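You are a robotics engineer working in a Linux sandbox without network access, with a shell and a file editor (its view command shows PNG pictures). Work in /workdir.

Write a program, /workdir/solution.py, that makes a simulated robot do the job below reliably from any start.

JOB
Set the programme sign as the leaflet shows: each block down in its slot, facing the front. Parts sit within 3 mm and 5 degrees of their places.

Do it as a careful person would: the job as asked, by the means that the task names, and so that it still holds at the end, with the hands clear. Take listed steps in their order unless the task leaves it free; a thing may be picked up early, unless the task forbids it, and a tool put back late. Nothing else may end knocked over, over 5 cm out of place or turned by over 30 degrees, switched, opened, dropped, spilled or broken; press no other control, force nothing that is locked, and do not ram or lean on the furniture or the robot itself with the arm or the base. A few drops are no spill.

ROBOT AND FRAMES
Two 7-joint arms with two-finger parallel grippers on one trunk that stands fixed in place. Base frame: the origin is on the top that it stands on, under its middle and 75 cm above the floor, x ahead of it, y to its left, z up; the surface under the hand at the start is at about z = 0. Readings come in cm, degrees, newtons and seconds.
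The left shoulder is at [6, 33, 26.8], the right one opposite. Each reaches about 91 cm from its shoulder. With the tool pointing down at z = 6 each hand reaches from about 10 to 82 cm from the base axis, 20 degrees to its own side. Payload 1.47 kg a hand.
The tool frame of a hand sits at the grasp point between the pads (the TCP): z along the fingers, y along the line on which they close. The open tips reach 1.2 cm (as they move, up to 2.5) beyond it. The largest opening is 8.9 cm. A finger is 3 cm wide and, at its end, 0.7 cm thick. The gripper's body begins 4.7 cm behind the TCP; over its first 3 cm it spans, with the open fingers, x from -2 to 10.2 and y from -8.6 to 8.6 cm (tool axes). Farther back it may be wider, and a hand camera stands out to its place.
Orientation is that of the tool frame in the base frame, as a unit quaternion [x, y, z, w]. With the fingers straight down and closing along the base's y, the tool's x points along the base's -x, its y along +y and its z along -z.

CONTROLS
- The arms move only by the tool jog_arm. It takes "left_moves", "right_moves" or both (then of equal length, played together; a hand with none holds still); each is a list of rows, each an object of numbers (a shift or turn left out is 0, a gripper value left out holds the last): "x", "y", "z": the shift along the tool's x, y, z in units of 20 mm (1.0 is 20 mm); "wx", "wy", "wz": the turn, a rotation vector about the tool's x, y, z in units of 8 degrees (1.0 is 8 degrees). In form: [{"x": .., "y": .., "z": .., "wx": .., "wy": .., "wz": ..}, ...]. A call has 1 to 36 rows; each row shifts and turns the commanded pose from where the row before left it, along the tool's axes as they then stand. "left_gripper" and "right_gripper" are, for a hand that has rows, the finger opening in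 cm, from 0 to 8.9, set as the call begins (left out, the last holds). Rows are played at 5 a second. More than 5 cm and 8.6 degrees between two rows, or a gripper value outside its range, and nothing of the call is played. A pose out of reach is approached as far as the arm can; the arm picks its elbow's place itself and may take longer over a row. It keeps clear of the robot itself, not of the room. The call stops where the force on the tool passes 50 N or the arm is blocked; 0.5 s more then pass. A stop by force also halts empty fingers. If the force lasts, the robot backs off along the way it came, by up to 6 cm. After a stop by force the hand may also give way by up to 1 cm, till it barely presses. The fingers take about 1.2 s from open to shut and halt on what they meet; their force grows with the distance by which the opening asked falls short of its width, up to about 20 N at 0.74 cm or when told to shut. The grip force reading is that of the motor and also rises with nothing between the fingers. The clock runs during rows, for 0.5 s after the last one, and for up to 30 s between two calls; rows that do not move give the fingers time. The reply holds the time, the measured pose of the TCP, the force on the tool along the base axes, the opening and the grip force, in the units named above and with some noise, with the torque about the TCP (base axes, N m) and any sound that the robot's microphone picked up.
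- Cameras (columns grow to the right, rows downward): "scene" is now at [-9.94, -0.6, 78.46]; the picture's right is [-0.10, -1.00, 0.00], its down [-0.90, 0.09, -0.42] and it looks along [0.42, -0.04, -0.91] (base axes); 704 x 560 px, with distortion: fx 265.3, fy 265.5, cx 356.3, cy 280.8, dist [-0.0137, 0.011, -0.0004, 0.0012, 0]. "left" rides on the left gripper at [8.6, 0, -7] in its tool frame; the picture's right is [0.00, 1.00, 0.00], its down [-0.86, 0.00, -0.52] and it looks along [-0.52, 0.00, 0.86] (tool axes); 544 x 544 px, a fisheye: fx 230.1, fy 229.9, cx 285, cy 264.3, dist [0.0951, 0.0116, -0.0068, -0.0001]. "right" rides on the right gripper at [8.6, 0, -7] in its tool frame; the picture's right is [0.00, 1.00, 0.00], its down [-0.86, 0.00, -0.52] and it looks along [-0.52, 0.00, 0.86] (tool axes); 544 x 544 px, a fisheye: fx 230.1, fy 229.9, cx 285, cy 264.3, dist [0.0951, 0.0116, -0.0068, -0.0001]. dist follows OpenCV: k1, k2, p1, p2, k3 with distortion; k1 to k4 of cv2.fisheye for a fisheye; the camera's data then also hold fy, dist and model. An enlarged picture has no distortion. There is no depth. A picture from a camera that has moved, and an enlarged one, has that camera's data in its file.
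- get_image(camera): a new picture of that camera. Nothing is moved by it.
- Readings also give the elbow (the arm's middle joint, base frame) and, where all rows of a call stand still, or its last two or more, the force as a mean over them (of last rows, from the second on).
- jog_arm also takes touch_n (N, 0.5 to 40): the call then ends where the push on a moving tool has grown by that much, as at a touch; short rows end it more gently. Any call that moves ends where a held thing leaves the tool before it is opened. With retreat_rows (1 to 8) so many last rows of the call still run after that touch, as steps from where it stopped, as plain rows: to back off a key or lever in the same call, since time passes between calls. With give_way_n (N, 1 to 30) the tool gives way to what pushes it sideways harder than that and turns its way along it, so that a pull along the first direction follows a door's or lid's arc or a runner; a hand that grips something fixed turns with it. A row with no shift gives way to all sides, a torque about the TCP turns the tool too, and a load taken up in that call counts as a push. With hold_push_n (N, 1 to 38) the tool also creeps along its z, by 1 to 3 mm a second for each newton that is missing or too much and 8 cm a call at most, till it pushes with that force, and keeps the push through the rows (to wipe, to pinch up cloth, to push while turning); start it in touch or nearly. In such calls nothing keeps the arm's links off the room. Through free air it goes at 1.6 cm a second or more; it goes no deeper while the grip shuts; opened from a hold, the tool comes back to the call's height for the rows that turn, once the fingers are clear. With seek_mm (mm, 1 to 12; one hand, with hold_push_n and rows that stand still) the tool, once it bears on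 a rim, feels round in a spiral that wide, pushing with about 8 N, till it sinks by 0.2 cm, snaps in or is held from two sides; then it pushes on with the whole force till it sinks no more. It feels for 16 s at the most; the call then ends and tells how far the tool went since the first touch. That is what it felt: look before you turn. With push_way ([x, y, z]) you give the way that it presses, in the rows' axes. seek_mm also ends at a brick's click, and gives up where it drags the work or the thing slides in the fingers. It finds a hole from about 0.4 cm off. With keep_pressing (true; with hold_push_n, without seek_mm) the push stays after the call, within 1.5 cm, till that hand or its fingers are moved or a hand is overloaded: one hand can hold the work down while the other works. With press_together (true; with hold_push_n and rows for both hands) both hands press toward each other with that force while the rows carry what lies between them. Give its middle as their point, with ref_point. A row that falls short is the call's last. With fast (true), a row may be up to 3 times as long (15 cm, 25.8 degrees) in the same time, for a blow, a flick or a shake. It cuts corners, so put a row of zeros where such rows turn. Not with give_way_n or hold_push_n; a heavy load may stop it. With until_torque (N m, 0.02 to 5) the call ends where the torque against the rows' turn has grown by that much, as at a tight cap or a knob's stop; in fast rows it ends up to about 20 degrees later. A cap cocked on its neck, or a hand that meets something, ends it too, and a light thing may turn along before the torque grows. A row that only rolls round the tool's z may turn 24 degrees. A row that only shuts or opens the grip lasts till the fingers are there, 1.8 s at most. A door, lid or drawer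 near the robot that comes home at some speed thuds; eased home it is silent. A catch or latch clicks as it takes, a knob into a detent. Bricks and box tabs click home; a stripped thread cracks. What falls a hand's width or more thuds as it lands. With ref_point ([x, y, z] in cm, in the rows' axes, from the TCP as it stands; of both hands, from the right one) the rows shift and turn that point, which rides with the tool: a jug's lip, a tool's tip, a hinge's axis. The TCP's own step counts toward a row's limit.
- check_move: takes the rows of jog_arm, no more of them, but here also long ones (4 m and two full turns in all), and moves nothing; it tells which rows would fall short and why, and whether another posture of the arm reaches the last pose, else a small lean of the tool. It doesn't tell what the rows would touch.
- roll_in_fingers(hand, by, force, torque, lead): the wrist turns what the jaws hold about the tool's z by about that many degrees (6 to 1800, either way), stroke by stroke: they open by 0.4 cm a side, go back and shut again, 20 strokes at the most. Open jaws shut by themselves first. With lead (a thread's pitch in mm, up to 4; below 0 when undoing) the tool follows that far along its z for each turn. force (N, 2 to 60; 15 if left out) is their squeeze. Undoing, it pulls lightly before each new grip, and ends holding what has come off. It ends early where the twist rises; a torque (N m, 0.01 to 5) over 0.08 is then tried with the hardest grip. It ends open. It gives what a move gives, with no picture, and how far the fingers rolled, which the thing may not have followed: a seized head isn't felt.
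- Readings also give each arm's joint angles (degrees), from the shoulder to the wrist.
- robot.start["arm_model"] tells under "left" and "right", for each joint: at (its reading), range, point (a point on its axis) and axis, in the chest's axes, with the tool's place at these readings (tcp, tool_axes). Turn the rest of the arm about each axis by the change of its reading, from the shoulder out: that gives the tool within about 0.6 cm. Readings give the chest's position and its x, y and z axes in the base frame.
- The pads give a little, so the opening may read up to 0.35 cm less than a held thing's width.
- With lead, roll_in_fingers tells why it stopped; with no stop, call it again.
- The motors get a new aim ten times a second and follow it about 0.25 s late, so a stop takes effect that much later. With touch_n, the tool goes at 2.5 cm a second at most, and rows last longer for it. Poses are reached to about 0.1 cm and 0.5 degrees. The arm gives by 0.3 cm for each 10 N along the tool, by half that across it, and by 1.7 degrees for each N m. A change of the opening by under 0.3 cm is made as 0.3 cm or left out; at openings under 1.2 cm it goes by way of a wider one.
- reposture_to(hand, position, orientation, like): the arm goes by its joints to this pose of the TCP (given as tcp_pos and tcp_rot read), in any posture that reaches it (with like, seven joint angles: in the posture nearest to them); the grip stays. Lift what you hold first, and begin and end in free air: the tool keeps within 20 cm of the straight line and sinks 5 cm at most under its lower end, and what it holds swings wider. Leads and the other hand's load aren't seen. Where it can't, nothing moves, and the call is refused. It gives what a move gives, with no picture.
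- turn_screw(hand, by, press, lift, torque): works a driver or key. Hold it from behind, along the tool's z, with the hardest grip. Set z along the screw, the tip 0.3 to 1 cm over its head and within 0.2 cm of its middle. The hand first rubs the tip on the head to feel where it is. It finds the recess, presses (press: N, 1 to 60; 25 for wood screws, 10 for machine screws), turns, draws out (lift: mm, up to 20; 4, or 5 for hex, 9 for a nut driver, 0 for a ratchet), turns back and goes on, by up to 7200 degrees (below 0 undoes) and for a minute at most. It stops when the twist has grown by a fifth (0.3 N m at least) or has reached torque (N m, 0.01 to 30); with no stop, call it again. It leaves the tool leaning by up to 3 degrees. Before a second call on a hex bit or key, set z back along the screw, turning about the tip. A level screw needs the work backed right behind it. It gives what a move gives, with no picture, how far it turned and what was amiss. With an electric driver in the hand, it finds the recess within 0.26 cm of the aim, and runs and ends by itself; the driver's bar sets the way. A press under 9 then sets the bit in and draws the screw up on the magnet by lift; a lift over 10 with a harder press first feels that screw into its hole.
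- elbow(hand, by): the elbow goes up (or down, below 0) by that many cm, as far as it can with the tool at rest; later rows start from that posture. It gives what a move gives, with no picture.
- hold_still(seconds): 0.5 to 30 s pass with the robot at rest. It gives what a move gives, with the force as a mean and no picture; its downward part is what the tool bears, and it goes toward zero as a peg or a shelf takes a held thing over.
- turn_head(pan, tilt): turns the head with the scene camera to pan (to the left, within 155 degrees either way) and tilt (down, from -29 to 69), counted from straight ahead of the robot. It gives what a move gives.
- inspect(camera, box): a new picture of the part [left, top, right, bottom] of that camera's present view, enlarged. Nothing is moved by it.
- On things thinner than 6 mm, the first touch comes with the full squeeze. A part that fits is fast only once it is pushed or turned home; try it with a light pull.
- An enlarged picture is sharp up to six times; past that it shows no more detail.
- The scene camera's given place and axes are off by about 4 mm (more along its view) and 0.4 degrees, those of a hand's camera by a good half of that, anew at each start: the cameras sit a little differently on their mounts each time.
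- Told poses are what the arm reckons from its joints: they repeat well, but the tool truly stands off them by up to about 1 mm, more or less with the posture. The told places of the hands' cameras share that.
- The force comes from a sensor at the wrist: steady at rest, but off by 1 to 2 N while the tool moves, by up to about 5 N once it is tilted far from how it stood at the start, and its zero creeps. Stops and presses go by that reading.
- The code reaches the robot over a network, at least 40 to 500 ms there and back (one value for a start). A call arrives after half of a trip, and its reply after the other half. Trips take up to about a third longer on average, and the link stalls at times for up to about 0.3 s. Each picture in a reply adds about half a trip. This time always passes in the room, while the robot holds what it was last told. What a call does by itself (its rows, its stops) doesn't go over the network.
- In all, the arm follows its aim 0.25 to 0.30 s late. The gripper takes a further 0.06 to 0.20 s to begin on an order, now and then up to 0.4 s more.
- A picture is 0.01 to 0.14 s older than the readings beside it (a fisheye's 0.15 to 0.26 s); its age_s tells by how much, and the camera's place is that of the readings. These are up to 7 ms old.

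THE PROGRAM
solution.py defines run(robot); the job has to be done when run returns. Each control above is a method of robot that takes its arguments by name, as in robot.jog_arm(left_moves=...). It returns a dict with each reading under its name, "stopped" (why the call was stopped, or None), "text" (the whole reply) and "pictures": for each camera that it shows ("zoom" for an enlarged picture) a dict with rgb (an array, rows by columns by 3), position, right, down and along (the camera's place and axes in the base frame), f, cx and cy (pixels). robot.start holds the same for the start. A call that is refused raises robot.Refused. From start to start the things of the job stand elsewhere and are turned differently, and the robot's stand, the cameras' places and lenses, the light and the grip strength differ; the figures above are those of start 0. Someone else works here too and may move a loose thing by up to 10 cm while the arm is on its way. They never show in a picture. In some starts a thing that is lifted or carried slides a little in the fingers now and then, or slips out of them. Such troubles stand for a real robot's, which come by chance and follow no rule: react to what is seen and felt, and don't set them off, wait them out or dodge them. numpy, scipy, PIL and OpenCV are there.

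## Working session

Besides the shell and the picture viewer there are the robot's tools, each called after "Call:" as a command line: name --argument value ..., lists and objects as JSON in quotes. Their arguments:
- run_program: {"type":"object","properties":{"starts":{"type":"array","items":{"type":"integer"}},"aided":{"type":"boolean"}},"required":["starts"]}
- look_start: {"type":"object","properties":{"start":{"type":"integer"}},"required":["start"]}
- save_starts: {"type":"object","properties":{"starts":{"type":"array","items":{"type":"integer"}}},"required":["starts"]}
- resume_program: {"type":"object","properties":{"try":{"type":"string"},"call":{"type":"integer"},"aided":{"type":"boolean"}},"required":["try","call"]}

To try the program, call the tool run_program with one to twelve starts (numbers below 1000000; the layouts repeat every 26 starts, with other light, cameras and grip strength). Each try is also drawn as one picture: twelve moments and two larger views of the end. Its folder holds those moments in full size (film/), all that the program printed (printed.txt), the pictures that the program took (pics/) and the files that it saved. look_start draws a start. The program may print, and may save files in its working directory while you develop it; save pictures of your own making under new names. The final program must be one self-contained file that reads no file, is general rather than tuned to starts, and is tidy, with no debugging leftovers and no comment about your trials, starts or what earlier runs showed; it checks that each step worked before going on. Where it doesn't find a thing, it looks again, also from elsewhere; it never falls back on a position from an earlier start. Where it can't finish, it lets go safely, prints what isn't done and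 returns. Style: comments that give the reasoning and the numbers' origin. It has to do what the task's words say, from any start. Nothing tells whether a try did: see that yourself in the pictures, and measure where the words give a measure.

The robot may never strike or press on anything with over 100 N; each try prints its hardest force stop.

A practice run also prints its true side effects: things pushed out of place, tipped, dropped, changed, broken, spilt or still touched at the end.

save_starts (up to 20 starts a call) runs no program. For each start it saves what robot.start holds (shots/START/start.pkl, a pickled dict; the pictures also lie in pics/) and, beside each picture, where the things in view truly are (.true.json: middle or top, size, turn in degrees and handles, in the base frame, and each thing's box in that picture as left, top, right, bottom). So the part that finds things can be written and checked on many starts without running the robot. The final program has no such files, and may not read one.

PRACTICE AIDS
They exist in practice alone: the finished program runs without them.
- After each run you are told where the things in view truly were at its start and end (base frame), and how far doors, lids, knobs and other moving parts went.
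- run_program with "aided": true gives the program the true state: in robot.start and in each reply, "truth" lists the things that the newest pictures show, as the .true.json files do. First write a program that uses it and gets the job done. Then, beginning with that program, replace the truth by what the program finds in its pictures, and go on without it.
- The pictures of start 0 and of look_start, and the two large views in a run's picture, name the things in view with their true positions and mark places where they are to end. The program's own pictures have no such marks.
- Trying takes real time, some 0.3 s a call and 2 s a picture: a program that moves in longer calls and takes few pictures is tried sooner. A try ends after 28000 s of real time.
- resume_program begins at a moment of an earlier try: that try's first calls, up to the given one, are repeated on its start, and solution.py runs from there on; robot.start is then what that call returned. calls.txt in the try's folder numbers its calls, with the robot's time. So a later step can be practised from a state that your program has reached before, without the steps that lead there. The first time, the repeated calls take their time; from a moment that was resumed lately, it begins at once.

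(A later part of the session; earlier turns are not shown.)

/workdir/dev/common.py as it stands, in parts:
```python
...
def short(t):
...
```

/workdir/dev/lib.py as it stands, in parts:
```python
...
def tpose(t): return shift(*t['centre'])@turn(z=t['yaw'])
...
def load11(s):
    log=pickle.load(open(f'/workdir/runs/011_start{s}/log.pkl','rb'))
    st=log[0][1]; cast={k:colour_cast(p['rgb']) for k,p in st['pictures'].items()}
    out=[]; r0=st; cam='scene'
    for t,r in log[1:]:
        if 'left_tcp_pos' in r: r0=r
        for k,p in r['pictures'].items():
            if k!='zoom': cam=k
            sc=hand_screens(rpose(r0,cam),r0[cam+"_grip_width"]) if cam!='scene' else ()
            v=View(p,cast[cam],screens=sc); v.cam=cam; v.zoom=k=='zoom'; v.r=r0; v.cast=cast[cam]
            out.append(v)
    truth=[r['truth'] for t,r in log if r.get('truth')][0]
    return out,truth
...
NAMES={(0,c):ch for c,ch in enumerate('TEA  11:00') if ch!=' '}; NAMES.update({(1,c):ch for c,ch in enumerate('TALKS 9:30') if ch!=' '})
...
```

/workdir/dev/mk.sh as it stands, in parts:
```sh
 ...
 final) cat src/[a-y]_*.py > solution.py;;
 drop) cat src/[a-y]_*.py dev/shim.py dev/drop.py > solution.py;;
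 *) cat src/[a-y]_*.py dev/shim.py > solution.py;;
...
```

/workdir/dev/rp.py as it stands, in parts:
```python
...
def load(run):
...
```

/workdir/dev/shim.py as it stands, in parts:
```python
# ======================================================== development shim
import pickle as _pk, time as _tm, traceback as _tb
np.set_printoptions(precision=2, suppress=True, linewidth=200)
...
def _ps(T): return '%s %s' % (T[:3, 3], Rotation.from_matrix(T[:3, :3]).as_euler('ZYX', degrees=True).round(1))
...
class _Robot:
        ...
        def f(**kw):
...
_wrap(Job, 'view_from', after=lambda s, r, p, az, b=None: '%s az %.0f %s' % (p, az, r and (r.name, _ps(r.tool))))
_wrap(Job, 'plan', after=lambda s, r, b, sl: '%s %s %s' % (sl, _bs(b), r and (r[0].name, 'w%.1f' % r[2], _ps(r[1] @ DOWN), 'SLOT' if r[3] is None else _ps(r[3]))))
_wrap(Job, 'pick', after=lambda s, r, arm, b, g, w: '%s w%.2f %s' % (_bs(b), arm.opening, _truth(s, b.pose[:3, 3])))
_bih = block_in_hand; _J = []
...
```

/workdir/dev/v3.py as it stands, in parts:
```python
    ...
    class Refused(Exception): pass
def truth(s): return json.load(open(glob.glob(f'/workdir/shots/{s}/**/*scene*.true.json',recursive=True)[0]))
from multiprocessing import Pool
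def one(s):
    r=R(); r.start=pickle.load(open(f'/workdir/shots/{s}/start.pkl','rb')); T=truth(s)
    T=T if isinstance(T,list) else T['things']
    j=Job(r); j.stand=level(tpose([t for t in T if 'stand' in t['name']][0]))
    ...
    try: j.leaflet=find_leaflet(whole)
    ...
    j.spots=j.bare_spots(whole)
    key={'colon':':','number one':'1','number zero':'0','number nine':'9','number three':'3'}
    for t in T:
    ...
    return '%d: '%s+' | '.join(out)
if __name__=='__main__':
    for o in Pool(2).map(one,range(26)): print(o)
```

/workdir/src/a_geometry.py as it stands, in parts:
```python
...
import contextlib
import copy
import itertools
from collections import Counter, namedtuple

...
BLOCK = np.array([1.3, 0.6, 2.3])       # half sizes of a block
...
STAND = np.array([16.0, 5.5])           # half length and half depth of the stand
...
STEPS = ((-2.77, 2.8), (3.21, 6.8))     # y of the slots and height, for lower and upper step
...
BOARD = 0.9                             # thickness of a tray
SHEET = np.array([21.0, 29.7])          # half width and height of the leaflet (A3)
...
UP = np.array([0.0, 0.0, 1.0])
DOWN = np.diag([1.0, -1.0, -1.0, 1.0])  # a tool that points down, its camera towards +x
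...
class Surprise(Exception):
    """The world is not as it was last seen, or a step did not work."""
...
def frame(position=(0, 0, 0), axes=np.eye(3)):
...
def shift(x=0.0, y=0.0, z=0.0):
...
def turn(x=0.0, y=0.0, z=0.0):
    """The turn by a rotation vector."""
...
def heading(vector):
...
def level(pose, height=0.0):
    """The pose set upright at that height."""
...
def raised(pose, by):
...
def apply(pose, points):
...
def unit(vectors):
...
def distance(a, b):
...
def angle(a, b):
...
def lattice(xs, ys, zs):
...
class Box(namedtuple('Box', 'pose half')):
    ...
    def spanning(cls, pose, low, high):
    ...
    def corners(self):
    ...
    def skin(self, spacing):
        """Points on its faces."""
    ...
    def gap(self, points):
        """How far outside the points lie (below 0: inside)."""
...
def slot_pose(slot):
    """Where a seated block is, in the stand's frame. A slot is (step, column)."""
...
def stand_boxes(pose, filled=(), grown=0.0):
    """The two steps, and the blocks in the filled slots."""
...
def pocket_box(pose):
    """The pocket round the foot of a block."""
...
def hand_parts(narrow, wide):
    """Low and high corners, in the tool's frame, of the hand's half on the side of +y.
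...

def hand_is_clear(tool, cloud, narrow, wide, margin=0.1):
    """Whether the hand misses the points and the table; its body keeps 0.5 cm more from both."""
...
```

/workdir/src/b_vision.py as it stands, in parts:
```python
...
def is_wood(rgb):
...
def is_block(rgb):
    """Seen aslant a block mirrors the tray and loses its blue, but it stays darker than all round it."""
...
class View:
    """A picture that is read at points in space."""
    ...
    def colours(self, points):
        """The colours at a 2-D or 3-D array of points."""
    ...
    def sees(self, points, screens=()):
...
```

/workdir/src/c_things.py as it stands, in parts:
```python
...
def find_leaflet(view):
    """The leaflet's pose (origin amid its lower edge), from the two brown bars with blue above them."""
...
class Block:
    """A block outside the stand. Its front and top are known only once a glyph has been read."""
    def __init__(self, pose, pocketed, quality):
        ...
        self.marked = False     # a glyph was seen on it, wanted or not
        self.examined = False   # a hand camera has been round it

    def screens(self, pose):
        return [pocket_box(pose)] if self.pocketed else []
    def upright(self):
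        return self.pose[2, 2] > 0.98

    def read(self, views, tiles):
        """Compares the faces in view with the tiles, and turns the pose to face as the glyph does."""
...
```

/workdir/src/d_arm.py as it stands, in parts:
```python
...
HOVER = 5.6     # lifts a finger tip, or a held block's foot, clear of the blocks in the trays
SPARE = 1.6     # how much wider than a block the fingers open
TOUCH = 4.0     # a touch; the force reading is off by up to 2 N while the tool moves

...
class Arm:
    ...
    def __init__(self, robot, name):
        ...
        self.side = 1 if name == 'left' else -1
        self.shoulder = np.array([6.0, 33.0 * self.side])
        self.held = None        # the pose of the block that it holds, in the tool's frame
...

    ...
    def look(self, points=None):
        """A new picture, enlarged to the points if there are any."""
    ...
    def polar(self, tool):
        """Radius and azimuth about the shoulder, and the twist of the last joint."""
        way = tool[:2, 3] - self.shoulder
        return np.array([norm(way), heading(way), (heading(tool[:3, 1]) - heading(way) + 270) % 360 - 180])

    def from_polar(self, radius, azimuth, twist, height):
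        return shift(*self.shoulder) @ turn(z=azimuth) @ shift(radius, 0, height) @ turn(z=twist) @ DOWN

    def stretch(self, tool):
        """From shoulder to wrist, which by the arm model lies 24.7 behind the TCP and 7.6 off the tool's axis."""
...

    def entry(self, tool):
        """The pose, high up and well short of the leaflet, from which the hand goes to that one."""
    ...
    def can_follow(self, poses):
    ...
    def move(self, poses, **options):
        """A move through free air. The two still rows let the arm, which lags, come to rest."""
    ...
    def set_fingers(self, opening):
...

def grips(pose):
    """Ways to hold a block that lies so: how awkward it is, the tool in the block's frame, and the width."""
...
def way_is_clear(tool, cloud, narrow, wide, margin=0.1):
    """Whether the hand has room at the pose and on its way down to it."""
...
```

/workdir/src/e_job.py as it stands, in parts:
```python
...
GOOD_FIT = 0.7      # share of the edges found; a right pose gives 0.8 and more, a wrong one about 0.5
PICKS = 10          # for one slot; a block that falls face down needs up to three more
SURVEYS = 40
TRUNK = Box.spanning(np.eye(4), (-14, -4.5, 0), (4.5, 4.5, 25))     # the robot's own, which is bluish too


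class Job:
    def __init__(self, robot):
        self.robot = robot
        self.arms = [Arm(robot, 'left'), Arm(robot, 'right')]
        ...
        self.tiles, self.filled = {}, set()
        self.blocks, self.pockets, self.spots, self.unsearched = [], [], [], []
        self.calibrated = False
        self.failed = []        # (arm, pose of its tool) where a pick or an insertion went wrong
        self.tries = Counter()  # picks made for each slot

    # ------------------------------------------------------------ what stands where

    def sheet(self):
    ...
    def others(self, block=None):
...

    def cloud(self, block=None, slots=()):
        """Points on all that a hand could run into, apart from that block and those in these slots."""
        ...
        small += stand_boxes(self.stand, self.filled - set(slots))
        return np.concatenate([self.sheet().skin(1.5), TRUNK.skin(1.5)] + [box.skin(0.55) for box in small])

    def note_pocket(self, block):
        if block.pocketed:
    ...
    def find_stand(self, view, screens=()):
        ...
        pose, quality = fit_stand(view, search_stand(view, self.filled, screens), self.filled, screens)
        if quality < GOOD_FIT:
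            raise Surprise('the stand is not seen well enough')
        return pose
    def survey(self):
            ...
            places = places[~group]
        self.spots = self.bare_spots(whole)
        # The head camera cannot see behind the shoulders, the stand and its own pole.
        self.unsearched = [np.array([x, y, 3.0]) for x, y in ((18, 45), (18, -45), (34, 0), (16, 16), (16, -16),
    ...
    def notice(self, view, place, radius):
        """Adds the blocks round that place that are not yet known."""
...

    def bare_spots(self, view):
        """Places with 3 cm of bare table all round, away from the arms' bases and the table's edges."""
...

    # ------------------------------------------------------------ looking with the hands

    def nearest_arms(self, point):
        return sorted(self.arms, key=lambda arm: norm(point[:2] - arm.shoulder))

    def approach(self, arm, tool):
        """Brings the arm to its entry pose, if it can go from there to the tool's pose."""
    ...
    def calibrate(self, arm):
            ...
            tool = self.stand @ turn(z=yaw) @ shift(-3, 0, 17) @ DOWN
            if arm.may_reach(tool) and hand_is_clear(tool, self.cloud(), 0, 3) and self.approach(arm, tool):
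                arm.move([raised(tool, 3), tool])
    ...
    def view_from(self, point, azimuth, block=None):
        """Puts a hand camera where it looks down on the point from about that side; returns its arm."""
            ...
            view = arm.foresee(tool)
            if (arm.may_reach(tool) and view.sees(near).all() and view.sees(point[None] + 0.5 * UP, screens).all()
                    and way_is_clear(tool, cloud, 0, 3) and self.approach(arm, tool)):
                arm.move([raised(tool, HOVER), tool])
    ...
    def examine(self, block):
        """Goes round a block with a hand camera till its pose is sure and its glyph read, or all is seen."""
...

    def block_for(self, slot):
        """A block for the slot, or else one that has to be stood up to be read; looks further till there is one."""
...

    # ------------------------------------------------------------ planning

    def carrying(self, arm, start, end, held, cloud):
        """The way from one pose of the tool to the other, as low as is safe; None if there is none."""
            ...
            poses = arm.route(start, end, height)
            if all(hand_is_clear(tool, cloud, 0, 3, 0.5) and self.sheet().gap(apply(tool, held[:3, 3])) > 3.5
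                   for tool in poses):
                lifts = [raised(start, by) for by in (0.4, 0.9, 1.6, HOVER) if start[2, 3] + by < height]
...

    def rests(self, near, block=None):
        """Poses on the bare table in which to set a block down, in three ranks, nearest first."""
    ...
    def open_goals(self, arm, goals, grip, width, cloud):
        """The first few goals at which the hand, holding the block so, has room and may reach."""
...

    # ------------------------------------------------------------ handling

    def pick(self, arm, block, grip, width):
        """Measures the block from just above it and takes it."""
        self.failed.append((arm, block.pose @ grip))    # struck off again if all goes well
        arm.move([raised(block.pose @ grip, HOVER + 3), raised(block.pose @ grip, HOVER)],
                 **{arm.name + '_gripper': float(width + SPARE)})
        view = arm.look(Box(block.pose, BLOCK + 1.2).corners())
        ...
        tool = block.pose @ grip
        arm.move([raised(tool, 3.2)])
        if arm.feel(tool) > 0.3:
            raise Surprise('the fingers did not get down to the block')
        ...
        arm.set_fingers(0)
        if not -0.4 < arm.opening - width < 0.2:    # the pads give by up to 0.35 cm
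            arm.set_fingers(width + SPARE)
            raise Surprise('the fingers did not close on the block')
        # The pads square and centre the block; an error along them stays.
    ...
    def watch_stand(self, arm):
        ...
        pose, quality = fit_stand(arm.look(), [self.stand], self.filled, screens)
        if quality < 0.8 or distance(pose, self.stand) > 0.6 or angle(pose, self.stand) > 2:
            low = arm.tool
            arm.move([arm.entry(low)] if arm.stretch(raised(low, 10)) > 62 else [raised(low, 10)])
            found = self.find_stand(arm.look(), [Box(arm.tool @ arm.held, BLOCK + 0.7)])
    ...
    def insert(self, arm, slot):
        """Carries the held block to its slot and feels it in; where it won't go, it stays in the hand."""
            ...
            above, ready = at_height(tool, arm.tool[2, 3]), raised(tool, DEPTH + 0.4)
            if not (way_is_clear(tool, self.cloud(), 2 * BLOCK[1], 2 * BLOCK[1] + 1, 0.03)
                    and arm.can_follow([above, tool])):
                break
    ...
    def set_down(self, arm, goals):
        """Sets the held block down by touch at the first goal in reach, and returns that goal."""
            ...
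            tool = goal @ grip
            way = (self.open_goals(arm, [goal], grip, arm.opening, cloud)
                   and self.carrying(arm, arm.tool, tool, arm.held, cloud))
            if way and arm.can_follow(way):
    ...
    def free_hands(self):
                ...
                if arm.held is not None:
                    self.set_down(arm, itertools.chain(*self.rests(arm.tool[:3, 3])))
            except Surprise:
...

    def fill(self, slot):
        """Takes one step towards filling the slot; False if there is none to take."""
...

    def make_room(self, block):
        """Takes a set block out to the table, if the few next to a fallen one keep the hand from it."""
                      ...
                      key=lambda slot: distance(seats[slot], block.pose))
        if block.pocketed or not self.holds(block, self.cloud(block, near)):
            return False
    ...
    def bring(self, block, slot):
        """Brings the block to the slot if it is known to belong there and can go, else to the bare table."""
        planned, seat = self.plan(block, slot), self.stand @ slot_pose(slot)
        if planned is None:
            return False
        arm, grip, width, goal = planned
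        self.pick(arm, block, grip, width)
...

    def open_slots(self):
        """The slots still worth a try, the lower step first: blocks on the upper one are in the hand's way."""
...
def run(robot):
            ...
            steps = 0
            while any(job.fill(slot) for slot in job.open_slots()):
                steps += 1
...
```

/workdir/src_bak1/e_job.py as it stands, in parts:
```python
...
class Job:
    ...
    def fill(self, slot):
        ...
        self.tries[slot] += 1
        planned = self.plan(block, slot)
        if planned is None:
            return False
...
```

```bash
cd /workdir && python3 - <<'E'
def rep(a,b,n=1):
    global s
    assert s.count(a)==n,(a,s.count(a)); s=s.replace(a,b)
def between(a,b,new):
    global s
    i=s.index(a); j=s.index(b,i) if b else len(s); s=s[:i]+new+s[j:]
p='src/d_arm.py'; s=open(p).read()
between('    def stretch(self, tool):','    def entry(self, tool):','''    def wrist(self, tool):
        """The wrist's bend: by the arm model 24.7 behind the TCP and 7.6 off the tool's axis, towards the shoulder."""
        return apply(tool, 7.6 * unit(apply(inv(tool), self.shoulder) * (1, 1, 0)) - 24.7 * UP)

    def may_reach(self, tool, spare=0.0):
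        """A quick guess, with so many cm to spare, that saves calls of check_move.

        The elbow's range lets the wrist be 13.4 to 64.9 from the shoulder; near the lower end the
        arm swings its elbow about and falls short. The last joint ends at 175 degrees. The back of
        the hand and the other arm's shoulder are each about 13 thick.
        """
        back = tool @ shift(z=-20)
        return (tool[2, 2] < -0.45 and 14.2 + spare < norm(self.wrist(tool) - self.shoulder) < 63.8 - spare
                and max(abs(self.polar(tool)[2]), abs(self.polar(back)[2])) < 171 - 3 * spare
                and norm((back[:3, 3] - self.shoulder * (1, -1, 1))[:2]) > 13.5 + spare)

    def fits(self, tool, cloud, narrow, wide, margin=0.1, spare=0.0):
        """Whether the arm may reach the pose, with room for wrist and hand there and on the way down."""
        if not self.may_reach(tool, spare):
            return False
        wrist = self.wrist(tool)
        return (all(hand_is_clear(raised(tool, by), cloud, narrow, wide, margin) for by in (0, 2, 4.5, 9))
                and min(wrist[2], norm(cloud - wrist, axis=1).min()) > 7)

''')
rep("np.array([6.0, 33.0 * self.side])","np.array([6.0, 33.0 * self.side, 26.8])")
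rep("way = tool[:2, 3] - self.shoulder\n","way = (tool[:3, 3] - self.shoulder)[:2]\n")
rep("shift(*self.shoulder) @ turn","shift(*self.shoulder[:2]) @ turn")
between('def grips(pose):',None,'''def width_in(grip):
    """The block's size between the pads. A grip is the tool's pose in the block's frame."""
    return 2 * BLOCK[abs(grip[:3, 1]).argmax()]


def grips(pose):
    """Ways to hold a block that lies so, the least awkward first, each with its cost."""
    found = []
    for axis, sign in itertools.product(range(3), (1, -1)):
        closing = sign * pose[:3, axis]
        if abs(closing[2]) > 0.72:
            continue
        down = unit(closing * closing[2] - UP)
        plumb = frame(pose[:3, 3], np.column_stack([np.cross(closing, down), closing, down]))
        below = abs(down @ pose[:3, :3]) @ BLOCK
        deepest = min(below - 0.2, 2.6 - below)     # clear of the ground, and of a pocket's or slot's rim
        face = apply(pose, lattice(*[0 if i == axis else np.arange(0.1 - h, h, 0.2) for i, h in enumerate(BLOCK)]))
        for tilt, aside, shallow in itertools.product(range(-60, 61, 15), (0, -0.45, 0.45, -0.9, 0.9, -1.5, 1.5, -2.2, 2.2),
                                                      (0, 0.3, 0.6, 1.0, 1.6)):
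            tip = deepest - shallow - 1.5 * abs(np.sin(np.radians(tilt)))   # a finger's corner goes deepest
            tool = plumb @ shift(aside, 0, tip) @ turn(y=tilt) @ shift(z=-2.5)
            local = apply(inv(tool), face)
            touched = face[(abs(local[..., 0]) < 1.5) & (abs(local[..., 2] - 0.5) < 2)]
            if len(touched) * 0.2 ** 2 > 0.55:      # cm2 under a pad
                cost = (abs(tilt) / 15 + 2 * (axis != 1) + abs(aside) + 25 / len(touched)
                        + abs((touched.mean(0) - pose[:3, 3]) @ plumb[:3, 0]))
                found.append((cost, inv(pose) @ tool))
    return sorted(found, key=lambda way: way[0])


def righting_grips(lying):
    """For each lean of the hand, the best grip by which a block that lies so can be stood up on the table."""
    standing, found = shift(z=BLOCK[2]), {}
    for _, grip in grips(lying):
        if grip[2, 2] < -0.45 and all(hand_is_clear(pose @ grip, np.zeros((0, 3)), 0, width_in(grip) + SPARE)
                                      for pose in (lying, standing)):
            found.setdefault(tuple(grip[:3, :3].round(1).flat), grip)
    return list(found.values())
''')
open(p,'w').write(s)

p='src/e_job.py'; s=open(p).read()
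rep('''PICKS = 10          # for one slot; a block that falls face down needs up to three more
''','''PICKS = 12          # for one slot; a block that falls face down needs up to four more
''')
rep('''the robot's own, which is bluish too
''','''the robot's own, which is bluish too
BEYOND = Box.spanning(np.eye(4), (50, -60, 0), (75, 60, 16))        # the far part of the table, with its clutter
''')
rep('''        self.blocks, self.pockets, self.spots, self.unsearched = [], [], [], []
''','''        self.blocks, self.pockets, self.spots, self.unsearched = [], [], [], []
        self.boards = np.zeros((0, 3))
''')
rep('''        return np.concatenate([self.sheet().skin(1.5), TRUNK.skin(1.5)] + [box.skin(0.55) for box in small])''',
'''        return np.concatenate([self.sheet().skin(1.5), TRUNK.skin(1.5), BEYOND.skin(3), self.boards]
                              + [box.skin(0.55) for box in small])''')
rep('''        self.spots = self.bare_spots(whole)
''','''        self.map_table(whole)
''')
between('    def bare_spots(self, view):','    # ------------------------------------------------------------ looking with','''    def map_table(self, view):
        """Notes the trays' boards near their edges, and spots with 3 cm of bare table all round."""
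        def depth(mask):
            return 0.5 * cv2.distanceTransform(np.pad(np.uint8(mask), 1), cv2.DIST_L2, 5)[1:-1, 1:-1]

        grid = lattice(np.arange(5, 50, 0.5), np.arange(-55, 55, 0.5), BOARD)
        rgb = view.colours(grid)
        seen = view.sees(grid, [self.sheet(), TRUNK] + stand_boxes(self.stand, self.filled))
        self.boards = grid[is_wood(rgb) & seen & (depth(is_wood(rgb)) < 2.5)]
        room = depth(~is_wood(rgb) & ~is_block(rgb) & seen)
        self.spots = []
        for i in np.argsort(-room, axis=None)[:np.sum(room > 3)]:
            spot = grid.reshape(-1, 3)[i] * (1, 1, 0)
            # Farther out lie the arms' bases and the table's edges.
            if abs(spot[1]) < 20 and all(norm(spot - other) > 4 for other in self.spots):
                self.spots.append(spot)

''')
rep("key=lambda arm: norm(point[:2] - arm.shoulder))","key=lambda arm: norm(point - arm.shoulder))")
rep('''            if arm.may_reach(tool) and hand_is_clear(tool, self.cloud(), 0, 3) and self.approach(arm, tool):''','''            if arm.fits(tool, self.cloud(), 0, 3) and self.approach(arm, tool):''')
rep('''            if (arm.may_reach(tool) and view.sees(near).all() and view.sees(point[None] + 0.5 * UP, screens).all()
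                    and way_is_clear(tool, cloud, 0, 3) and self.approach(arm, tool)):''','''            if (view.sees(near).all() and view.sees(point[None] + 0.5 * UP, screens).all()
                    and arm.fits(tool, cloud, 0, 3) and self.approach(arm, tool)):''')
between('    def block_for(self, slot):','    # ------------------------------------------------------------ planning','''    def fallen(self):
        """The blocks that lie, lean or are on the stand, once all loose ones have been examined."""
        for block in list(self.blocks):
            if not block.pocketed and not block.examined:
                self.examine(block)
        base = stand_boxes(self.stand)[0]
        return [block for block in self.blocks if not block.pocketed and not block.stuck
                and (not block.upright() or base.gap(block.pose[:3, 3] * (1, 1, 0)) < 1)]

    def block_for(self, slot):
        """A block for the slot; looks further till there is one, or nowhere left to look."""
        while True:
            fitting = [block for block in self.blocks if slot in block.slots and not block.stuck]
            unread = sorted((block for block in self.blocks if not block.slots and not block.examined),
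                            key=lambda block: (block.marked, -block.quality))
            if fitting:
                seat = self.stand @ slot_pose(slot)
                return min(fitting, key=lambda block: (block.pocketed, distance(block.pose, seat)))
            if unread and not (unread[0].marked and self.unsearched):
                self.examine(unread[0])
            elif self.unsearched:
                place = self.unsearched.pop(0)
                arm = self.view_from(place + 3 * UP, 90 * np.sign(place[1]))
                if arm:
                    self.notice(arm.look(), place, 16)
            else:
                return None

''')
between('    def rests(self, near, block=None):','    # ------------------------------------------------------------ handling','''    def rests(self, slot, block=None):
        """Poses on the bare table for a block on its way to the slot, in three ranks.

        First upright, so that a plumb hand can take it on; then lying, so that it can be stood up
        from there; last lying anyhow.
        """
        cloud, seat, boxes = self.cloud(block), self.stand @ slot_pose(slot), self.others(block) + stand_boxes(self.stand)
        spots = [spot for spot in self.spots if all(box.gap(spot) > 3.5 for box in boxes)]
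        spots.sort(key=lambda spot: norm(spot - seat[:3, 3]))

        def spread(kind):
            return [shift(*spot) @ turn(z=yaw) @ kind for spot in spots for yaw in range(0, 360, 30)]

        def easy(arm, rest, grip):
            return arm.fits(rest @ grip, cloud, width_in(grip), width_in(grip) + SPARE, spare=4)

        plumb = [(arm, grip) for arm in self.arms for grip in (shift(z=BLOCK[2]) @ turn(z=yaw) @ DOWN for yaw in (0, 180))
                 if arm.may_reach(seat @ grip, 1)]
        standing = [rest for rest in spread(shift(z=BLOCK[2])) if any(easy(arm, rest, grip) for arm, grip in plumb)]
        yield standing
        kinds = [shift(z=BLOCK[0]) @ turn(y=by) for by in (90, -90)] + [shift(z=BLOCK[1]) @ turn(x=by) for by in (-90, 90)]
        lying = []
        for kind in kinds:
            righting = [(arm, grip) for grip in righting_grips(kind) for arm in self.arms
                        if any(easy(arm, rest, grip) for rest in standing)]
            lying += [rest for rest in spread(kind) if any(easy(arm, rest, grip) for arm, grip in righting)]
        yield lying
        yield [rest for kind in kinds for rest in spread(kind)]

    def failures(self, arm, *tools):
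        return sum(who is arm and distance(pose, tool) < 1 and angle(pose, tool) < 10
                   for who, pose in self.failed for tool in tools)

    def holds(self, block, cloud):
        """Each way to take the block for which there is room, with its cost."""
        found = []
        for (cost, grip), (farther, arm) in itertools.product(grips(block.pose),
                                                              enumerate(self.nearest_arms(block.pose[:3, 3]))):
            width = width_in(grip)
            for tight, opening in enumerate((width + SPARE, width + SPARE / 2)):
                if arm.fits(block.pose @ grip, cloud, width, opening):
                    found.append((cost + farther + 2 * tight, Hold(arm, grip, opening)))
                    break
        return found

    def plan(self, block, slot):
        """Chooses hold and goal, and brings the arm to its entry pose. The goal None is the slot."""
        cloud, seat = self.cloud(block), self.stand @ slot_pose(slot)
        holds = sorted(self.holds(block, cloud), key=lambda way: way[0] + 3 * self.failures(
            way[1].arm, block.pose @ way[1].grip, seat @ way[1].grip))
        unreached = []
        for rank, goals in enumerate(itertools.chain([[seat] * (slot in block.slots)], self.rests(slot, block))):
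            if not block.slots:     # either end may be its top
                goals = goals + [goal @ turn(y=180) for goal in goals]
            if rank > 1:            # where it lay before, it evidently could not be stood up
                goals = [goal for goal in goals
                         if all(distance(goal, pose) > 3 or angle(goal, pose) > 40 for pose in self.lain + [block.pose])]
            for _, (arm, grip, opening) in holds:
                tool, width = block.pose @ grip, width_in(grip)
                if any(who is arm and angle(pose, tool) < 5 for who, pose in unreached):
                    continue
                # Into the slot only by the faces, and with the hand no more than 45 degrees from plumb.
                if rank == 0 and (width > 2 * BLOCK[1] or grip[2, 2] > -0.69 or self.failures(arm, seat @ grip) > 1):
                    continue
                fitting = (goal for goal in goals if arm.fits(goal @ grip, cloud, width, width + 1))
                for goal in itertools.islice(fitting, 4):
                    poses = self.carrying(arm, tool, goal @ grip, inv(grip), cloud)
                    if poses and not self.approach(arm, tool):
                        unreached.append((arm, tool))
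                        break
                    if poses and arm.can_follow([raised(tool, HOVER), tool, *poses]):
                        return Hold(arm, grip, opening), goal if rank else None
        return None

''')
rep('''

class Job:''','''
Hold = namedtuple('Hold', 'arm grip opening')


class Job:''')
rep('''        self.tries = Counter()  # picks made for each slot
''','''        self.tries = Counter()  # picks made for each slot
        self.lain = []          # where blocks were set down
''')
rep('''    def pick(self, arm, block, grip, width):
        """Measures the block from just above it and takes it."""
''','''    def pick(self, block, arm, grip, opening):
        """Measures the block from just above it and takes it."""
''')
rep("**{arm.name + '_gripper': float(width + SPARE)})","**{arm.name + '_gripper': float(width_in(grip) + SPARE)})")
rep("        arm.move([raised(tool, 3.2)])\n","        arm.move([raised(tool, 3.2)], **{arm.name + '_gripper': float(opening)})\n")
rep("arm.opening - width < 0.2:","arm.opening - width_in(grip) < 0.2:")
rep("            arm.set_fingers(width + SPARE)\n","            arm.set_fingers(opening)\n")
rep("if quality < 0.8 or distance","if quality < STAND_FIT or distance")
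rep("        if quality < GOOD_FIT:\n            raise Surprise('the stand is","        if quality < STAND_FIT:\n            raise Surprise('the stand is")
rep("PICKS = 12","STAND_FIT = 0.6     # less for the stand, whose edges fade in the shade of its blocks\nPICKS = 12")
rep("arm.move([arm.entry(low)] if arm.stretch(raised(low, 10)) > 62 else [raised(low, 10)])","arm.move([raised(low, 10) if arm.may_reach(raised(low, 10), 2) else arm.entry(low)])")
rep('''            if not (way_is_clear(tool, self.cloud(), 2 * BLOCK[1], 2 * BLOCK[1] + 1, 0.03)
                    and arm.can_follow([above, tool])):''','''            if not (arm.fits(tool, self.cloud(), 2 * BLOCK[1], 2 * BLOCK[1] + 1, margin=0.03, spare=-1)
                    and arm.can_follow([above, tool])):''')
rep('''            way = (self.open_goals(arm, [goal], grip, arm.opening, cloud)
                   and self.carrying(arm, arm.tool, tool, arm.held, cloud))''','''            way = (arm.fits(tool, cloud, arm.opening, arm.opening + 1, margin=0.03, spare=-1)
                   and self.carrying(arm, arm.tool, tool, arm.held, cloud))''')
rep("itertools.chain(*self.rests(arm.tool[:3, 3])))","itertools.chain.from_iterable(self.rests(min(self.tiles))))")
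between('    def fill(self, slot):','    def make_room(self, block):','''    def step(self):
        """Moves one block on: fallen ones first, as they are in the way. False if none can be moved."""
        for block in self.fallen():
            slots = [slot for slot in self.open_slots() if slot in block.slots or not block.slots]
            if slots and self.fill(slots[0], block):
                return True
        for slot in self.open_slots():
            block = self.block_for(slot)
            if block and self.fill(slot, block):
                return True
        return False

    def fill(self, slot, block):
        """Brings the block one step nearer to the slot; False if it is stuck for now."""
        seat = self.stand @ slot_pose(slot)
        if slot in block.slots and distance(block.pose, seat) < 0.3 and angle(block.pose, seat) < 5:
            self.blocks.remove(block)
            self.filled.add(slot)
            return True
        self.tries[slot] += 1
        while not self.bring(block, slot):
            if not self.make_room(block):
                block.stuck = True
                return False
        return True

''')
between('        arm, grip, width, goal = planned','    def open_slots(self):','''        hold, goal = planned
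        self.pick(block, *hold)
        if goal is None:
            self.insert(hold.arm, slot)
        if hold.arm.held is not None:
            rests = itertools.chain.from_iterable(self.rests(slot))
            block.pose = self.set_down(hold.arm, itertools.chain([] if goal is None else [goal], rests))
            # Once it stands, an unread block shows both its faces.
            block.pocketed, block.examined = False, bool(block.slots) or not block.upright()
            self.blocks.append(block)
            self.lain.append(block.pose)
        return True

''')
rep("        planned, seat = self.plan(block, slot), self.stand @ slot_pose(slot)\n","        planned = self.plan(block, slot)\n")
rep("while any(job.fill(slot) for slot in job.open_slots()):","while job.step():")
open(p,'w').write(s)

p='src/c_things.py'; s=open(p).read()
rep('''        self.examined = False   # a hand camera has been round it
''','''        self.examined = False   # a hand camera has been round it
        self.stuck = False      # no way was found to take it
''')
rep('''        return self.pose[2, 2] > 0.98
''','''        return (self.pose[2, 2] if self.slots else abs(self.pose[2, 2])) > 0.98
''')
open(p,'w').write(s)
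p='dev/shim.py'; s=open(p).read()
rep("""r and (r[0].name, 'w%.1f' % r[2], _ps(r[1] @ DOWN), 'SLOT' if r[3] is None else _ps(r[3]))""","""r and (r[0].arm.name, 'w%.1f' % width_in(r[0].grip), _ps(r[0].grip @ DOWN), 'SLOT' if r[1] is None else _ps(r[1]), 'tilt %.0f' % np.degrees(np.arccos(min(1, -(b.pose @ r[0].grip)[2, 2]))))""")
rep("lambda s, r, arm, b, g, w:","lambda s, r, b, arm, g, w:")
rep("import pickle as _pk,","import warnings; warnings.simplefilter('ignore')\nimport pickle as _pk,")
open(p,'w').write(s)
E
grep -n "way_is_clear\|stretch\|leads_on\|open_goals" src/*
```

```text
(no output)
```

```bash
cd /workdir/dev && cat > sim.py <<'E'
# crude rigid-body drops over the true layouts, to try the planner offline
from lib import *
import json
from scipy.ndimage import map_coordinates
from multiprocessing import Pool
class R:
    class Refused(Exception): pass
KEY={'colon':':','number one':'1','number zero':'0','number nine':'9','number three':'3'}
def world(s):
    r=R(); r.start=pickle.load(open(f'/workdir/shots/{s}/start.pkl','rb'))
    T=json.load(open(glob.glob(f'/workdir/shots/{s}/**/*scene*.true.json',recursive=True)[0])); T=T if isinstance(T,list) else T['things']
    j=Job(r); j.stand=level(tpose([t for t in T if 'stand' in t['name']][0])); j.tiles={k:None for k in NAMES}
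    try: j.leaflet=find_leaflet(View(r.start['pictures']['scene'],j.cast))
    except Surprise: j.leaflet=shift(42,0)@turn(z=-90)@turn(x=-30)
    for t in T:
        if 'block' not in t['name']: continue
        n=t['name'].replace(' block',''); ch=KEY.get(n,n[-1].upper())
        b=Block(tpose(t),t['centre'][2]>3,1); b.slots={k for k,v in NAMES.items() if v==ch}; b.examined=b.marked=True; j.blocks.append(b); j.note_pocket(b)
    trays=[]
    for side in (1,-1):
        P=[p for p in j.pockets if p[1,3]*side>0]; a=level(P[0]); L=apply(inv(a),[p[:3,3] for p in P])
        trays.append(Box.spanning(a,(*(L.min(0)[:2]-(3.2,3.6)),0),(*(L.max(0)[:2]+(3.2,3.6)),BOARD)))
    grid=lattice(np.arange(5,50,.5),np.arange(-55,55,.5),BOARD); g=np.min([t.gap(grid*(1,1,.5)*1.0*np.array([1,1,1])+0) for t in [Box(t.pose,t.half+(0,0,9)) for t in trays]],0)
    j.boards=grid[(g<0)&(g>-2.5)]
    room=np.min([g,Box(stand_boxes(j.stand)[0].pose,np.r_[STAND+.8,9]).gap(grid),-apply(inv(level(j.leaflet)),grid)[...,1],grid[...,0]-5,Box.spanning(np.eye(4),(0,-6.6,-9),(11.3,6.6,9)).gap(grid)],0)
    for i in np.argsort(-room,axis=None)[:np.sum(room>3)]:
        spot=grid.reshape(-1,3)[i]*(1,1,0)
        if abs(spot[1])<20 and all(norm(spot-o)>4 for o in j.spots): j.spots.append(spot)
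    j.approach=lambda a,t:True
    for a in j.arms: a.can_follow=lambda p:True
    j.trays=trays
    return j
def state(s,k):
    j=world(s); order=sorted(NAMES)
    for slot in order[:k+1]:
        c=[b for b in j.blocks if slot in b.slots]; b=min(c,key=lambda b:distance(b.pose,j.stand@slot_pose(slot))) if c else None
        if b: j.blocks.remove(b)
        if slot!=order[k]: j.filled.add(slot)
    return j,order[k],b
def drops(s,k,N=6):
    j,slot,b=state(s,k); g=np.random.default_rng(s*100+k)
    if b is None: return []
    solids=j.trays+j.others()+stand_boxes(j.stand,j.filled)+[j.sheet(),Box(shift(6,33,10),np.array([5.5,5.5,10])),Box(shift(6,-33,10),np.array([5.5,5.5,10])),TRUNK]
    rims=[pocket_box(p) for p in j.pockets]
    holes=[Box(j.stand@slot_pose(x),np.array([1.36,.66,2.3])) for x in itertools.product((0,1),range(10)) if x not in j.filled]+[Box(p,np.array([1.45,.75,2.3])) for p in j.pockets if all(distance(p,o.pose)>1 for o in j.blocks)]
    h=.2; o=np.array([0,-58,-1.]); F=np.broadcast_to(np.float32(np.arange(-1,16,h)),(280,580,85)).copy()
    def stamp(box,hole):
        c=box.corners(); lo=np.clip(((c.min(0)-1-o)/h).astype(int),0,F.shape); hi=np.clip(((c.max(0)+1-o)/h).astype(int)+1,0,F.shape)
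        if (hi<=lo+1).any(): return
        sl=tuple(slice(a,b) for a,b in zip(lo,hi)); d=box.gap(lattice(*[o[i]+h*np.arange(lo[i],hi[i]) for i in range(3)]))
        F[sl]=np.maximum(F[sl],-d) if hole else np.minimum(F[sl],d)
    for x in solids+rims: stamp(x,0)
    for x in holes: stamp(x,1)
    seat=j.stand@slot_pose(slot); end=j.stand@shift(0,4.9*np.sign(slot[0]-.5)-STEPS[slot[0]][0])@slot_pose(slot)
    H=(10.2 if any(x[0] for x in j.filled) else 6.8)+1.2+2.3
    u=g.random(N); p=b.pose[:3,3]+(end-b.pose)[:3,3]*u[:,None]; p[:,2]=H
    v=unit((end-b.pose)[:3,3]*(1,1,0))*g.uniform(5,20,(N,1)); w=g.normal(0,1.5,(N,3))
    dy=(heading(seat[:3,0])-heading(b.pose[:3,0])+180)%360-180
    Q=Rotation.from_euler('z',(heading(b.pose[:3,0])+dy*u)[:,None],degrees=True)
    pts=Box(np.eye(4),BLOCK).skin(.6); I=(BLOCK@BLOCK-BLOCK**2)/3; dt=4e-4
    for it in range(2600):
        M=Q.as_matrix(); r=np.einsum('nij,kj->nki',M,pts); X=(p[:,None]+r-o)/h
        d=map_coordinates(F,X.reshape(-1,3).T,order=1,mode='nearest').reshape(N,-1); f=np.zeros_like(r); c=d<0
        if c.any():
            x=X[c]; n=np.stack([map_coordinates(F,(x+e).T,order=1,mode='nearest')-map_coordinates(F,(x-e).T,order=1,mode='nearest') for e in .4*np.eye(3)],1); n/=norm(n,axis=1,keepdims=True)+1e-9
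            cnt=np.maximum(c.sum(1),2)[np.nonzero(c)[0]]; vel=(v[:,None]+np.cross(w[:,None],r))[c]; vn=(vel*n).sum(1); fn=np.maximum(-d[c]*1.5e5-vn*300,0)/cnt
            vt=vel-vn[:,None]*n; sp=norm(vt,axis=1)+1e-9; f[c]=n*fn[:,None]-vt*(np.minimum(.7*fn,sp*500/cnt)/sp)[:,None]
        v+=dt*(f.sum(1)+(0,0,-981)); wb=np.einsum('nji,nj->ni',M,w); tb=np.einsum('nji,nj->ni',M,np.cross(r,f).sum(1))
        wb+=dt*(tb-np.cross(wb,I*wb))/I; w=np.einsum('nij,nj->ni',M,wb); p=p+dt*v; Q=Rotation.from_rotvec(w*dt)*Q
    return [(s,k,frame(p[i]+(0,0,.01),Q[i].as_matrix())) for i in range(N) if norm(v[i])<2]
if __name__=='__main__':
    g=np.random.default_rng(0); jobs=[(s,int(k)) for s in range(26) for k in g.choice(17,2,replace=False)]
    D=sum(Pool(2).starmap(drops,jobs),[]); pickle.dump(D,open('drops.pkl','wb')); print(len(D))
E
cat > chain.py <<'E'
from sim import *
import collections
def kind(T):
    i=abs(T[2,:3]).argmax(); lean=np.degrees(np.arccos(min(1,abs(T[2,i]))))
    return [['side','side'],['FU','FD'],['DOWN','up']][i][int(T[2,i]>0)]+('~%.0f'%lean if lean>5 else '')
def one(a):
    n,(s,k,T)=a; j,slot,b=state(s,k); slots=b.slots; b=Block(T,False,1); b.examined=True; j.blocks.append(b); t0=time.time(); steps=[]
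    j.pick=lambda *a:None
    def bring(block,sl):
        pl=j.plan(block,sl)
        if pl is None: return False
        hold,goal=pl; steps.append(('unseat' if block is not b else 'SLOT' if goal is None else kind(goal))+'/%.0f'%np.degrees(np.arccos(min(1,-(block.pose@hold.grip)[2,2]))))
        if goal is not None: block.pose=goal; j.lain.append(goal)
        return True
    j.bring=bring
    for _ in range(8):
        if b.pose[2,1]<.5: b.slots=slots
        if not j.fill(slot,b): steps.append('STUCK'); break
        if not steps or 'SLOT' in steps[-1]: break
    else: steps.append('LOOP')
    return n,s,k,kind(T),T[:3,3],apply(inv(j.stand),T[:3,3]),steps,time.time()-t0
if __name__=='__main__':
    D=list(enumerate(pickle.load(open('drops.pkl','rb'))))
    D=[D[int(i)] for i in sys.argv[2:]] if sys.argv[1]=='n' else D[int(sys.argv[2])::int(sys.argv[1])]
    res=Pool(2).map(one,D,1); pickle.dump(res,open('chain.pkl','wb'))
    print(len(res),'len',sorted(collections.Counter(len(r[6]) for r in res).items()),'time %.1f max %.1f'%(np.mean([r[7] for r in res]),max(r[7] for r in res)))
    for r in res:
        if len(res)<12 or r[6] and (r[6][-1] in('STUCK','LOOP') or len(r[6])>4): print(*r[:4],r[4].round(1),r[5].round(1),' '.join(r[6]),'%.0fs'%r[7])
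E
export OMP_NUM_THREADS=1 OPENBLAS_NUM_THREADS=1; time python3 sim.py && time python3 chain.py 30 0
```

```text
281
10 len [(1, 2), (2, 2), (3, 5), (4, 1)] time 11.9 max 19.7
0 0 13 FU [ 18.  -13.3   0.6] [1.1 9.9 0.6] FU/0 up/45 SLOT/0 15s
30 2 1 side~12 [27.4 19.2  2.1] [-18.3  -0.    2.1] side/6 up/30 SLOT/0 18s
60 5 11 FD [22.8 10.3  0.6] [ 9.4 11.8  0.6] DOWN/30 FD/30 up/30 SLOT/0 20s
90 7 13 FD [ 27.3 -14.1   1.5] [23.5  6.4  1.5] STUCK 4s
120 10 2 FU [ 15.4 -12.3   3.4] [11.3 -3.9  3.4] FU/0 up/30 SLOT/0 14s
150 12 1 FD [38.3  8.9  0.6] [ 6.8 -9.5  0.6] FD/0 up/30 SLOT/0 15s
180 16 4 side [20.1  5.2  4.1] [ 5.2 -4.4  4.1] up/30 SLOT/0 10s
210 20 13 up [ 31.  -30.8   3.2] [ 24.1 -12.9   3.2] SLOT/0 3s
240 22 12 up [24.   6.8  2.3] [-5.3  7.2  2.3] up/0 SLOT/0 9s
270 25 14 FD [ 19.  -25.    0.6] [ 1.2 16.1  0.6] FD/0 up/30 SLOT/0 12s
real	0m37.362s
user	1m7.404s
sys	0m2.860s

real	1m2.324s
user	1m59.658s
sys	0m0.190s
```

```bash
cd /workdir && python3 - <<'E'
def rep(a,b,n=1):
    global s
    assert s.count(a)==n,(a,s.count(a)); s=s.replace(a,b)
def between(a,b,new):
    global s
    i=s.index(a); j=s.index(b,i) if b else len(s); s=s[:i]+new+s[j:]
p='src/a_geometry.py'; s=open(p).read()
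rep("import copy\n","import copy\nimport functools\n")
between('def hand_is_clear(',None,'''@functools.lru_cache(None)
def hand_skin(narrow, wide, margin):
    """Points that far outside the fingers, and 0.5 cm farther outside the rest of the hand."""
    boxes = [Box.spanning(np.eye(4), *part) for part in hand_parts(narrow, wide)]
    half = np.concatenate([Box(box.pose, box.half + margin).skin(0.4) for box in boxes[:3]]
                          + [Box(box.pose, box.half + margin + 0.5).skin(1.1) for box in boxes[3:]])
    return np.r_[half, half * (1, -1, 1)]


class Relief:
    """How high things stand over the table. What is clear of it has a free way down, too."""
    GROUND = lattice(np.arange(-20, 80, 0.5), np.arange(-70, 70, 0.5), 0)
    CELL = 0.1

    def __init__(self, boxes=(), ground=np.zeros(GROUND.shape[:2])):
        self.top = cv2.resize(np.float32(ground), None, fx=0.5 / self.CELL, fy=0.5 / self.CELL,
                              interpolation=cv2.INTER_NEAREST)
        for corners in sorted((box.corners() for box in boxes), key=lambda corners: corners[:, 2].max()):
            cv2.fillConvexPoly(self.top, cv2.convexHull(np.column_stack(self.cells(corners)[::-1])), corners[:, 2].max())

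    def cells(self, points):
        return tuple(np.clip(np.int32((points[:, i] - self.GROUND[0, 0, i] + 0.25) / self.CELL), 0, size - 1)
                     for i, size in enumerate(self.top.shape))

    def clears(self, points):
        return (points[:, 2] > self.top[self.cells(points)]).all()

    def clears_hand(self, tool, narrow, wide, margin=0.1):
        return self.clears(apply(tool, hand_skin(round(narrow, 1), round(wide, 1), margin)))
''')
open(p,'w').write(s)

p='src/d_arm.py'; s=open(p).read()
between('    def fits(self, tool, cloud','    def entry(self, tool):','''    def fits(self, tool, relief, narrow, wide, margin=0.1, spare=0.0):
        """Whether the arm may reach the pose, with room for wrist and hand while the fingers move so."""
        return (relief.clears_hand(tool, narrow, wide, margin) and self.may_reach(tool, spare)
                and relief.clears(self.wrist(tool) + WRIST))

''')
rep("TOUCH = 4.0 ","WRIST = Box(np.eye(4), np.full(3, 5.5)).skin(1.1)   # round the wrist's bend\nTOUCH = 4.0 ")
rep('''    standing, found = shift(z=BLOCK[2]), {}''','''    standing, table, found = shift(z=BLOCK[2]), Relief(), {}''')
rep('''all(hand_is_clear(pose @ grip, np.zeros((0, 3)), 0, width_in(grip) + SPARE)''','''all(table.clears_hand(pose @ grip, 0, width_in(grip) + SPARE)''')
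open(p,'w').write(s)

p='src/e_job.py'; s=open(p).read()
between('    def cloud(self, block=None','    def note_pocket(','''    def relief(self, block=None, slots=()):
        """All that a hand could run into, apart from that block and those in these slots."""
        strips = [Box.spanning(self.leaflet, (-SHEET[0], -0.2, z), (SHEET[0], 0.5, z + 1)) for z in range(30)]
        return Relief([TRUNK, BEYOND, *strips, *self.others(block), *map(pocket_box, self.pockets),
                       *stand_boxes(self.stand, self.filled - set(slots))], self.ground)

''')
rep("        self.boards = np.zeros((0, 3))\n","        self.ground = np.zeros(Relief.GROUND.shape[:2])\n")
between('    def map_table(self, view):','    # ------------------------------------------------------------ looking with','''    def map_table(self, view):
        """Notes where the trays' boards lie, and spots with 3 cm of bare table all round."""
        grid = Relief.GROUND
        rgb = view.colours(grid + BOARD * UP)
        seen = view.sees(grid, [self.sheet(), TRUNK, BEYOND] + stand_boxes(self.stand, self.filled))
        self.ground = BOARD * (is_wood(rgb) & seen)
        # Farther out lie the arms' bases and the table's edges.
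        bare = ~is_wood(rgb) & ~is_block(rgb) & seen & (grid[..., 0] > 6) & (abs(grid[..., 1]) < 23)
        room = 0.5 * cv2.distanceTransform(np.uint8(bare), cv2.DIST_L2, 5)
        self.spots = []
        for spot in grid.reshape(-1, 3)[np.argsort(-room, axis=None)[:np.sum(room > 3)]]:
            if all(norm(spot - other) > 4 for other in self.spots):
                self.spots.append(spot)

''')
rep('''            if all(hand_is_clear(tool, cloud, 0, 3, 0.5) and self.sheet().gap(apply(tool, held[:3, 3])) > 3.5
                   for tool in poses):''','''            if all(relief.clears_hand(tool, 0, width_in(inv(held)), 0.5) and relief.clears(arm.wrist(tool) + WRIST)
                   and relief.clears(Box(tool @ held, BLOCK + 0.3).corners()) for tool in poses):''')
between('    def holds(self, block, cloud):','    def plan(self','''    def holds(self, block, relief, seat):
        """The ways to take the block for which there is room, best first."""
        ways = [(cost + farther + 2 * tight + 3 * self.failures(arm, block.pose @ grip, seat @ grip),
                 Hold(arm, grip, width_in(grip) + spare))
                for cost, grip in grips(block.pose) for tight, spare in enumerate((SPARE, SPARE / 2))
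                for farther, arm in enumerate(self.nearest_arms(block.pose[:3, 3]))]
        return (hold for _, hold in sorted(ways, key=lambda way: way[0])
                if hold.arm.fits(block.pose @ hold.grip, relief, width_in(hold.grip), hold.opening))

''')
between("        holds = sorted(self.holds","        unreached = []","")
rep("            for _, (arm, grip, opening) in holds:\n","            for arm, grip, opening in self.holds(block, relief, seat) if goals else ():\n")
rep("not self.holds(block, self.cloud(block, near))","not any(self.holds(block, self.relief(block, near), self.stand))")
s=s.replace('cloud','relief')
open(p,'w').write(s)
p='dev/sim.py'; s=open(p).read()
between("    grid=lattice(np.arange(5,50","    room=",'''    grid=Relief.GROUND; g=np.min([Box(t.pose,t.half+(0,0,9)).gap(grid) for t in trays],0); j.ground=BOARD*(g<0)
''')
rep("grid[...,0]-5,","grid[...,0]-6,")
open(p,'w').write(s)
E
grep -n "hand_is_clear\|cloud" src/*; cd dev; export OMP_NUM_THREADS=1 OPENBLAS_NUM_THREADS=1; time python3 chain.py 30 0; cat > prof.py <<'E'
from chain import *
import cProfile,pstats
D=list(enumerate(pickle.load(open('drops.pkl','rb'))))
cProfile.run('one(D[int(sys.argv[1])])','p.out'); pstats.Stats('p.out').sort_stats('cumtime').print_stats(16)
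E
python3 prof.py 60 | tail -19 | cut -c1-120
```

```text
10 len [(1, 2), (2, 3), (3, 4), (4, 1)] time 14.2 max 55.2
0 0 13 FU [ 18.  -13.3   0.6] [1.1 9.9 0.6] FU/0 up/45 SLOT/0 10s
30 2 1 side~12 [27.4 19.2  2.1] [-18.3  -0.    2.1] side/6 up/30 SLOT/0 19s
60 5 11 FD [22.8 10.3  0.6] [ 9.4 11.8  0.6] DOWN/30 FD/30 up/30 SLOT/0 55s
90 7 13 FD [ 27.3 -14.1   1.5] [23.5  6.4  1.5] STUCK 2s
120 10 2 FU [ 15.4 -12.3   3.4] [11.3 -3.9  3.4] up/30 SLOT/0 10s
150 12 1 FD [38.3  8.9  0.6] [ 6.8 -9.5  0.6] FD/0 up/30 SLOT/0 23s
180 16 4 side [20.1  5.2  4.1] [ 5.2 -4.4  4.1] up/30 SLOT/0 13s
210 20 13 up [ 31.  -30.8   3.2] [ 24.1 -12.9   3.2] SLOT/0 0s
240 22 12 up [24.   6.8  2.3] [-5.3  7.2  2.3] up/0 SLOT/0 1s
270 25 14 FD [ 19.  -25.    0.6] [ 1.2 16.1  0.6] FD/0 up/30 SLOT/0 10s
   ncalls  tottime  percall  cumtime  percall filename:lineno(function)
        1    0.000    0.000   62.799   62.799 {built-in method builtins.exec}
        1    0.000    0.000   62.799   62.799 <string>:1(<module>)
        1    0.000    0.000   62.799   62.799 /workdir/dev/chain.py:6(one)
        4    0.000    0.000   62.650   15.662 solution:1352(fill)
        4    0.000    0.000   62.650   15.662 /workdir/dev/chain.py:9(bring)
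        4    0.043    0.011   62.649   15.662 solution:1188(plan)
   469315    0.200    0.000   59.941    0.000 solution:754(fits)
   470379    0.607    0.000   58.681    0.000 solution:204(clears_hand)
     2346    0.938    0.000   56.875    0.024 solution:1205(<genexpr>)
   476030   17.982    0.000   36.534    0.000 solution:201(clears)
   514780   18.769    0.000   18.834    0.000 solution:92(apply)
   476478    0.728    0.000   17.506    0.000 solution:197(cells)
  1429434    8.964    0.000   16.778    0.000 solution:198(<genexpr>)
   952956    0.325    0.000    6.303    0.000 {method 'clip' of 'numpy.ndarray' objects}


real	1m16.759s
user	2m22.707s
sys	0m0.236s
```

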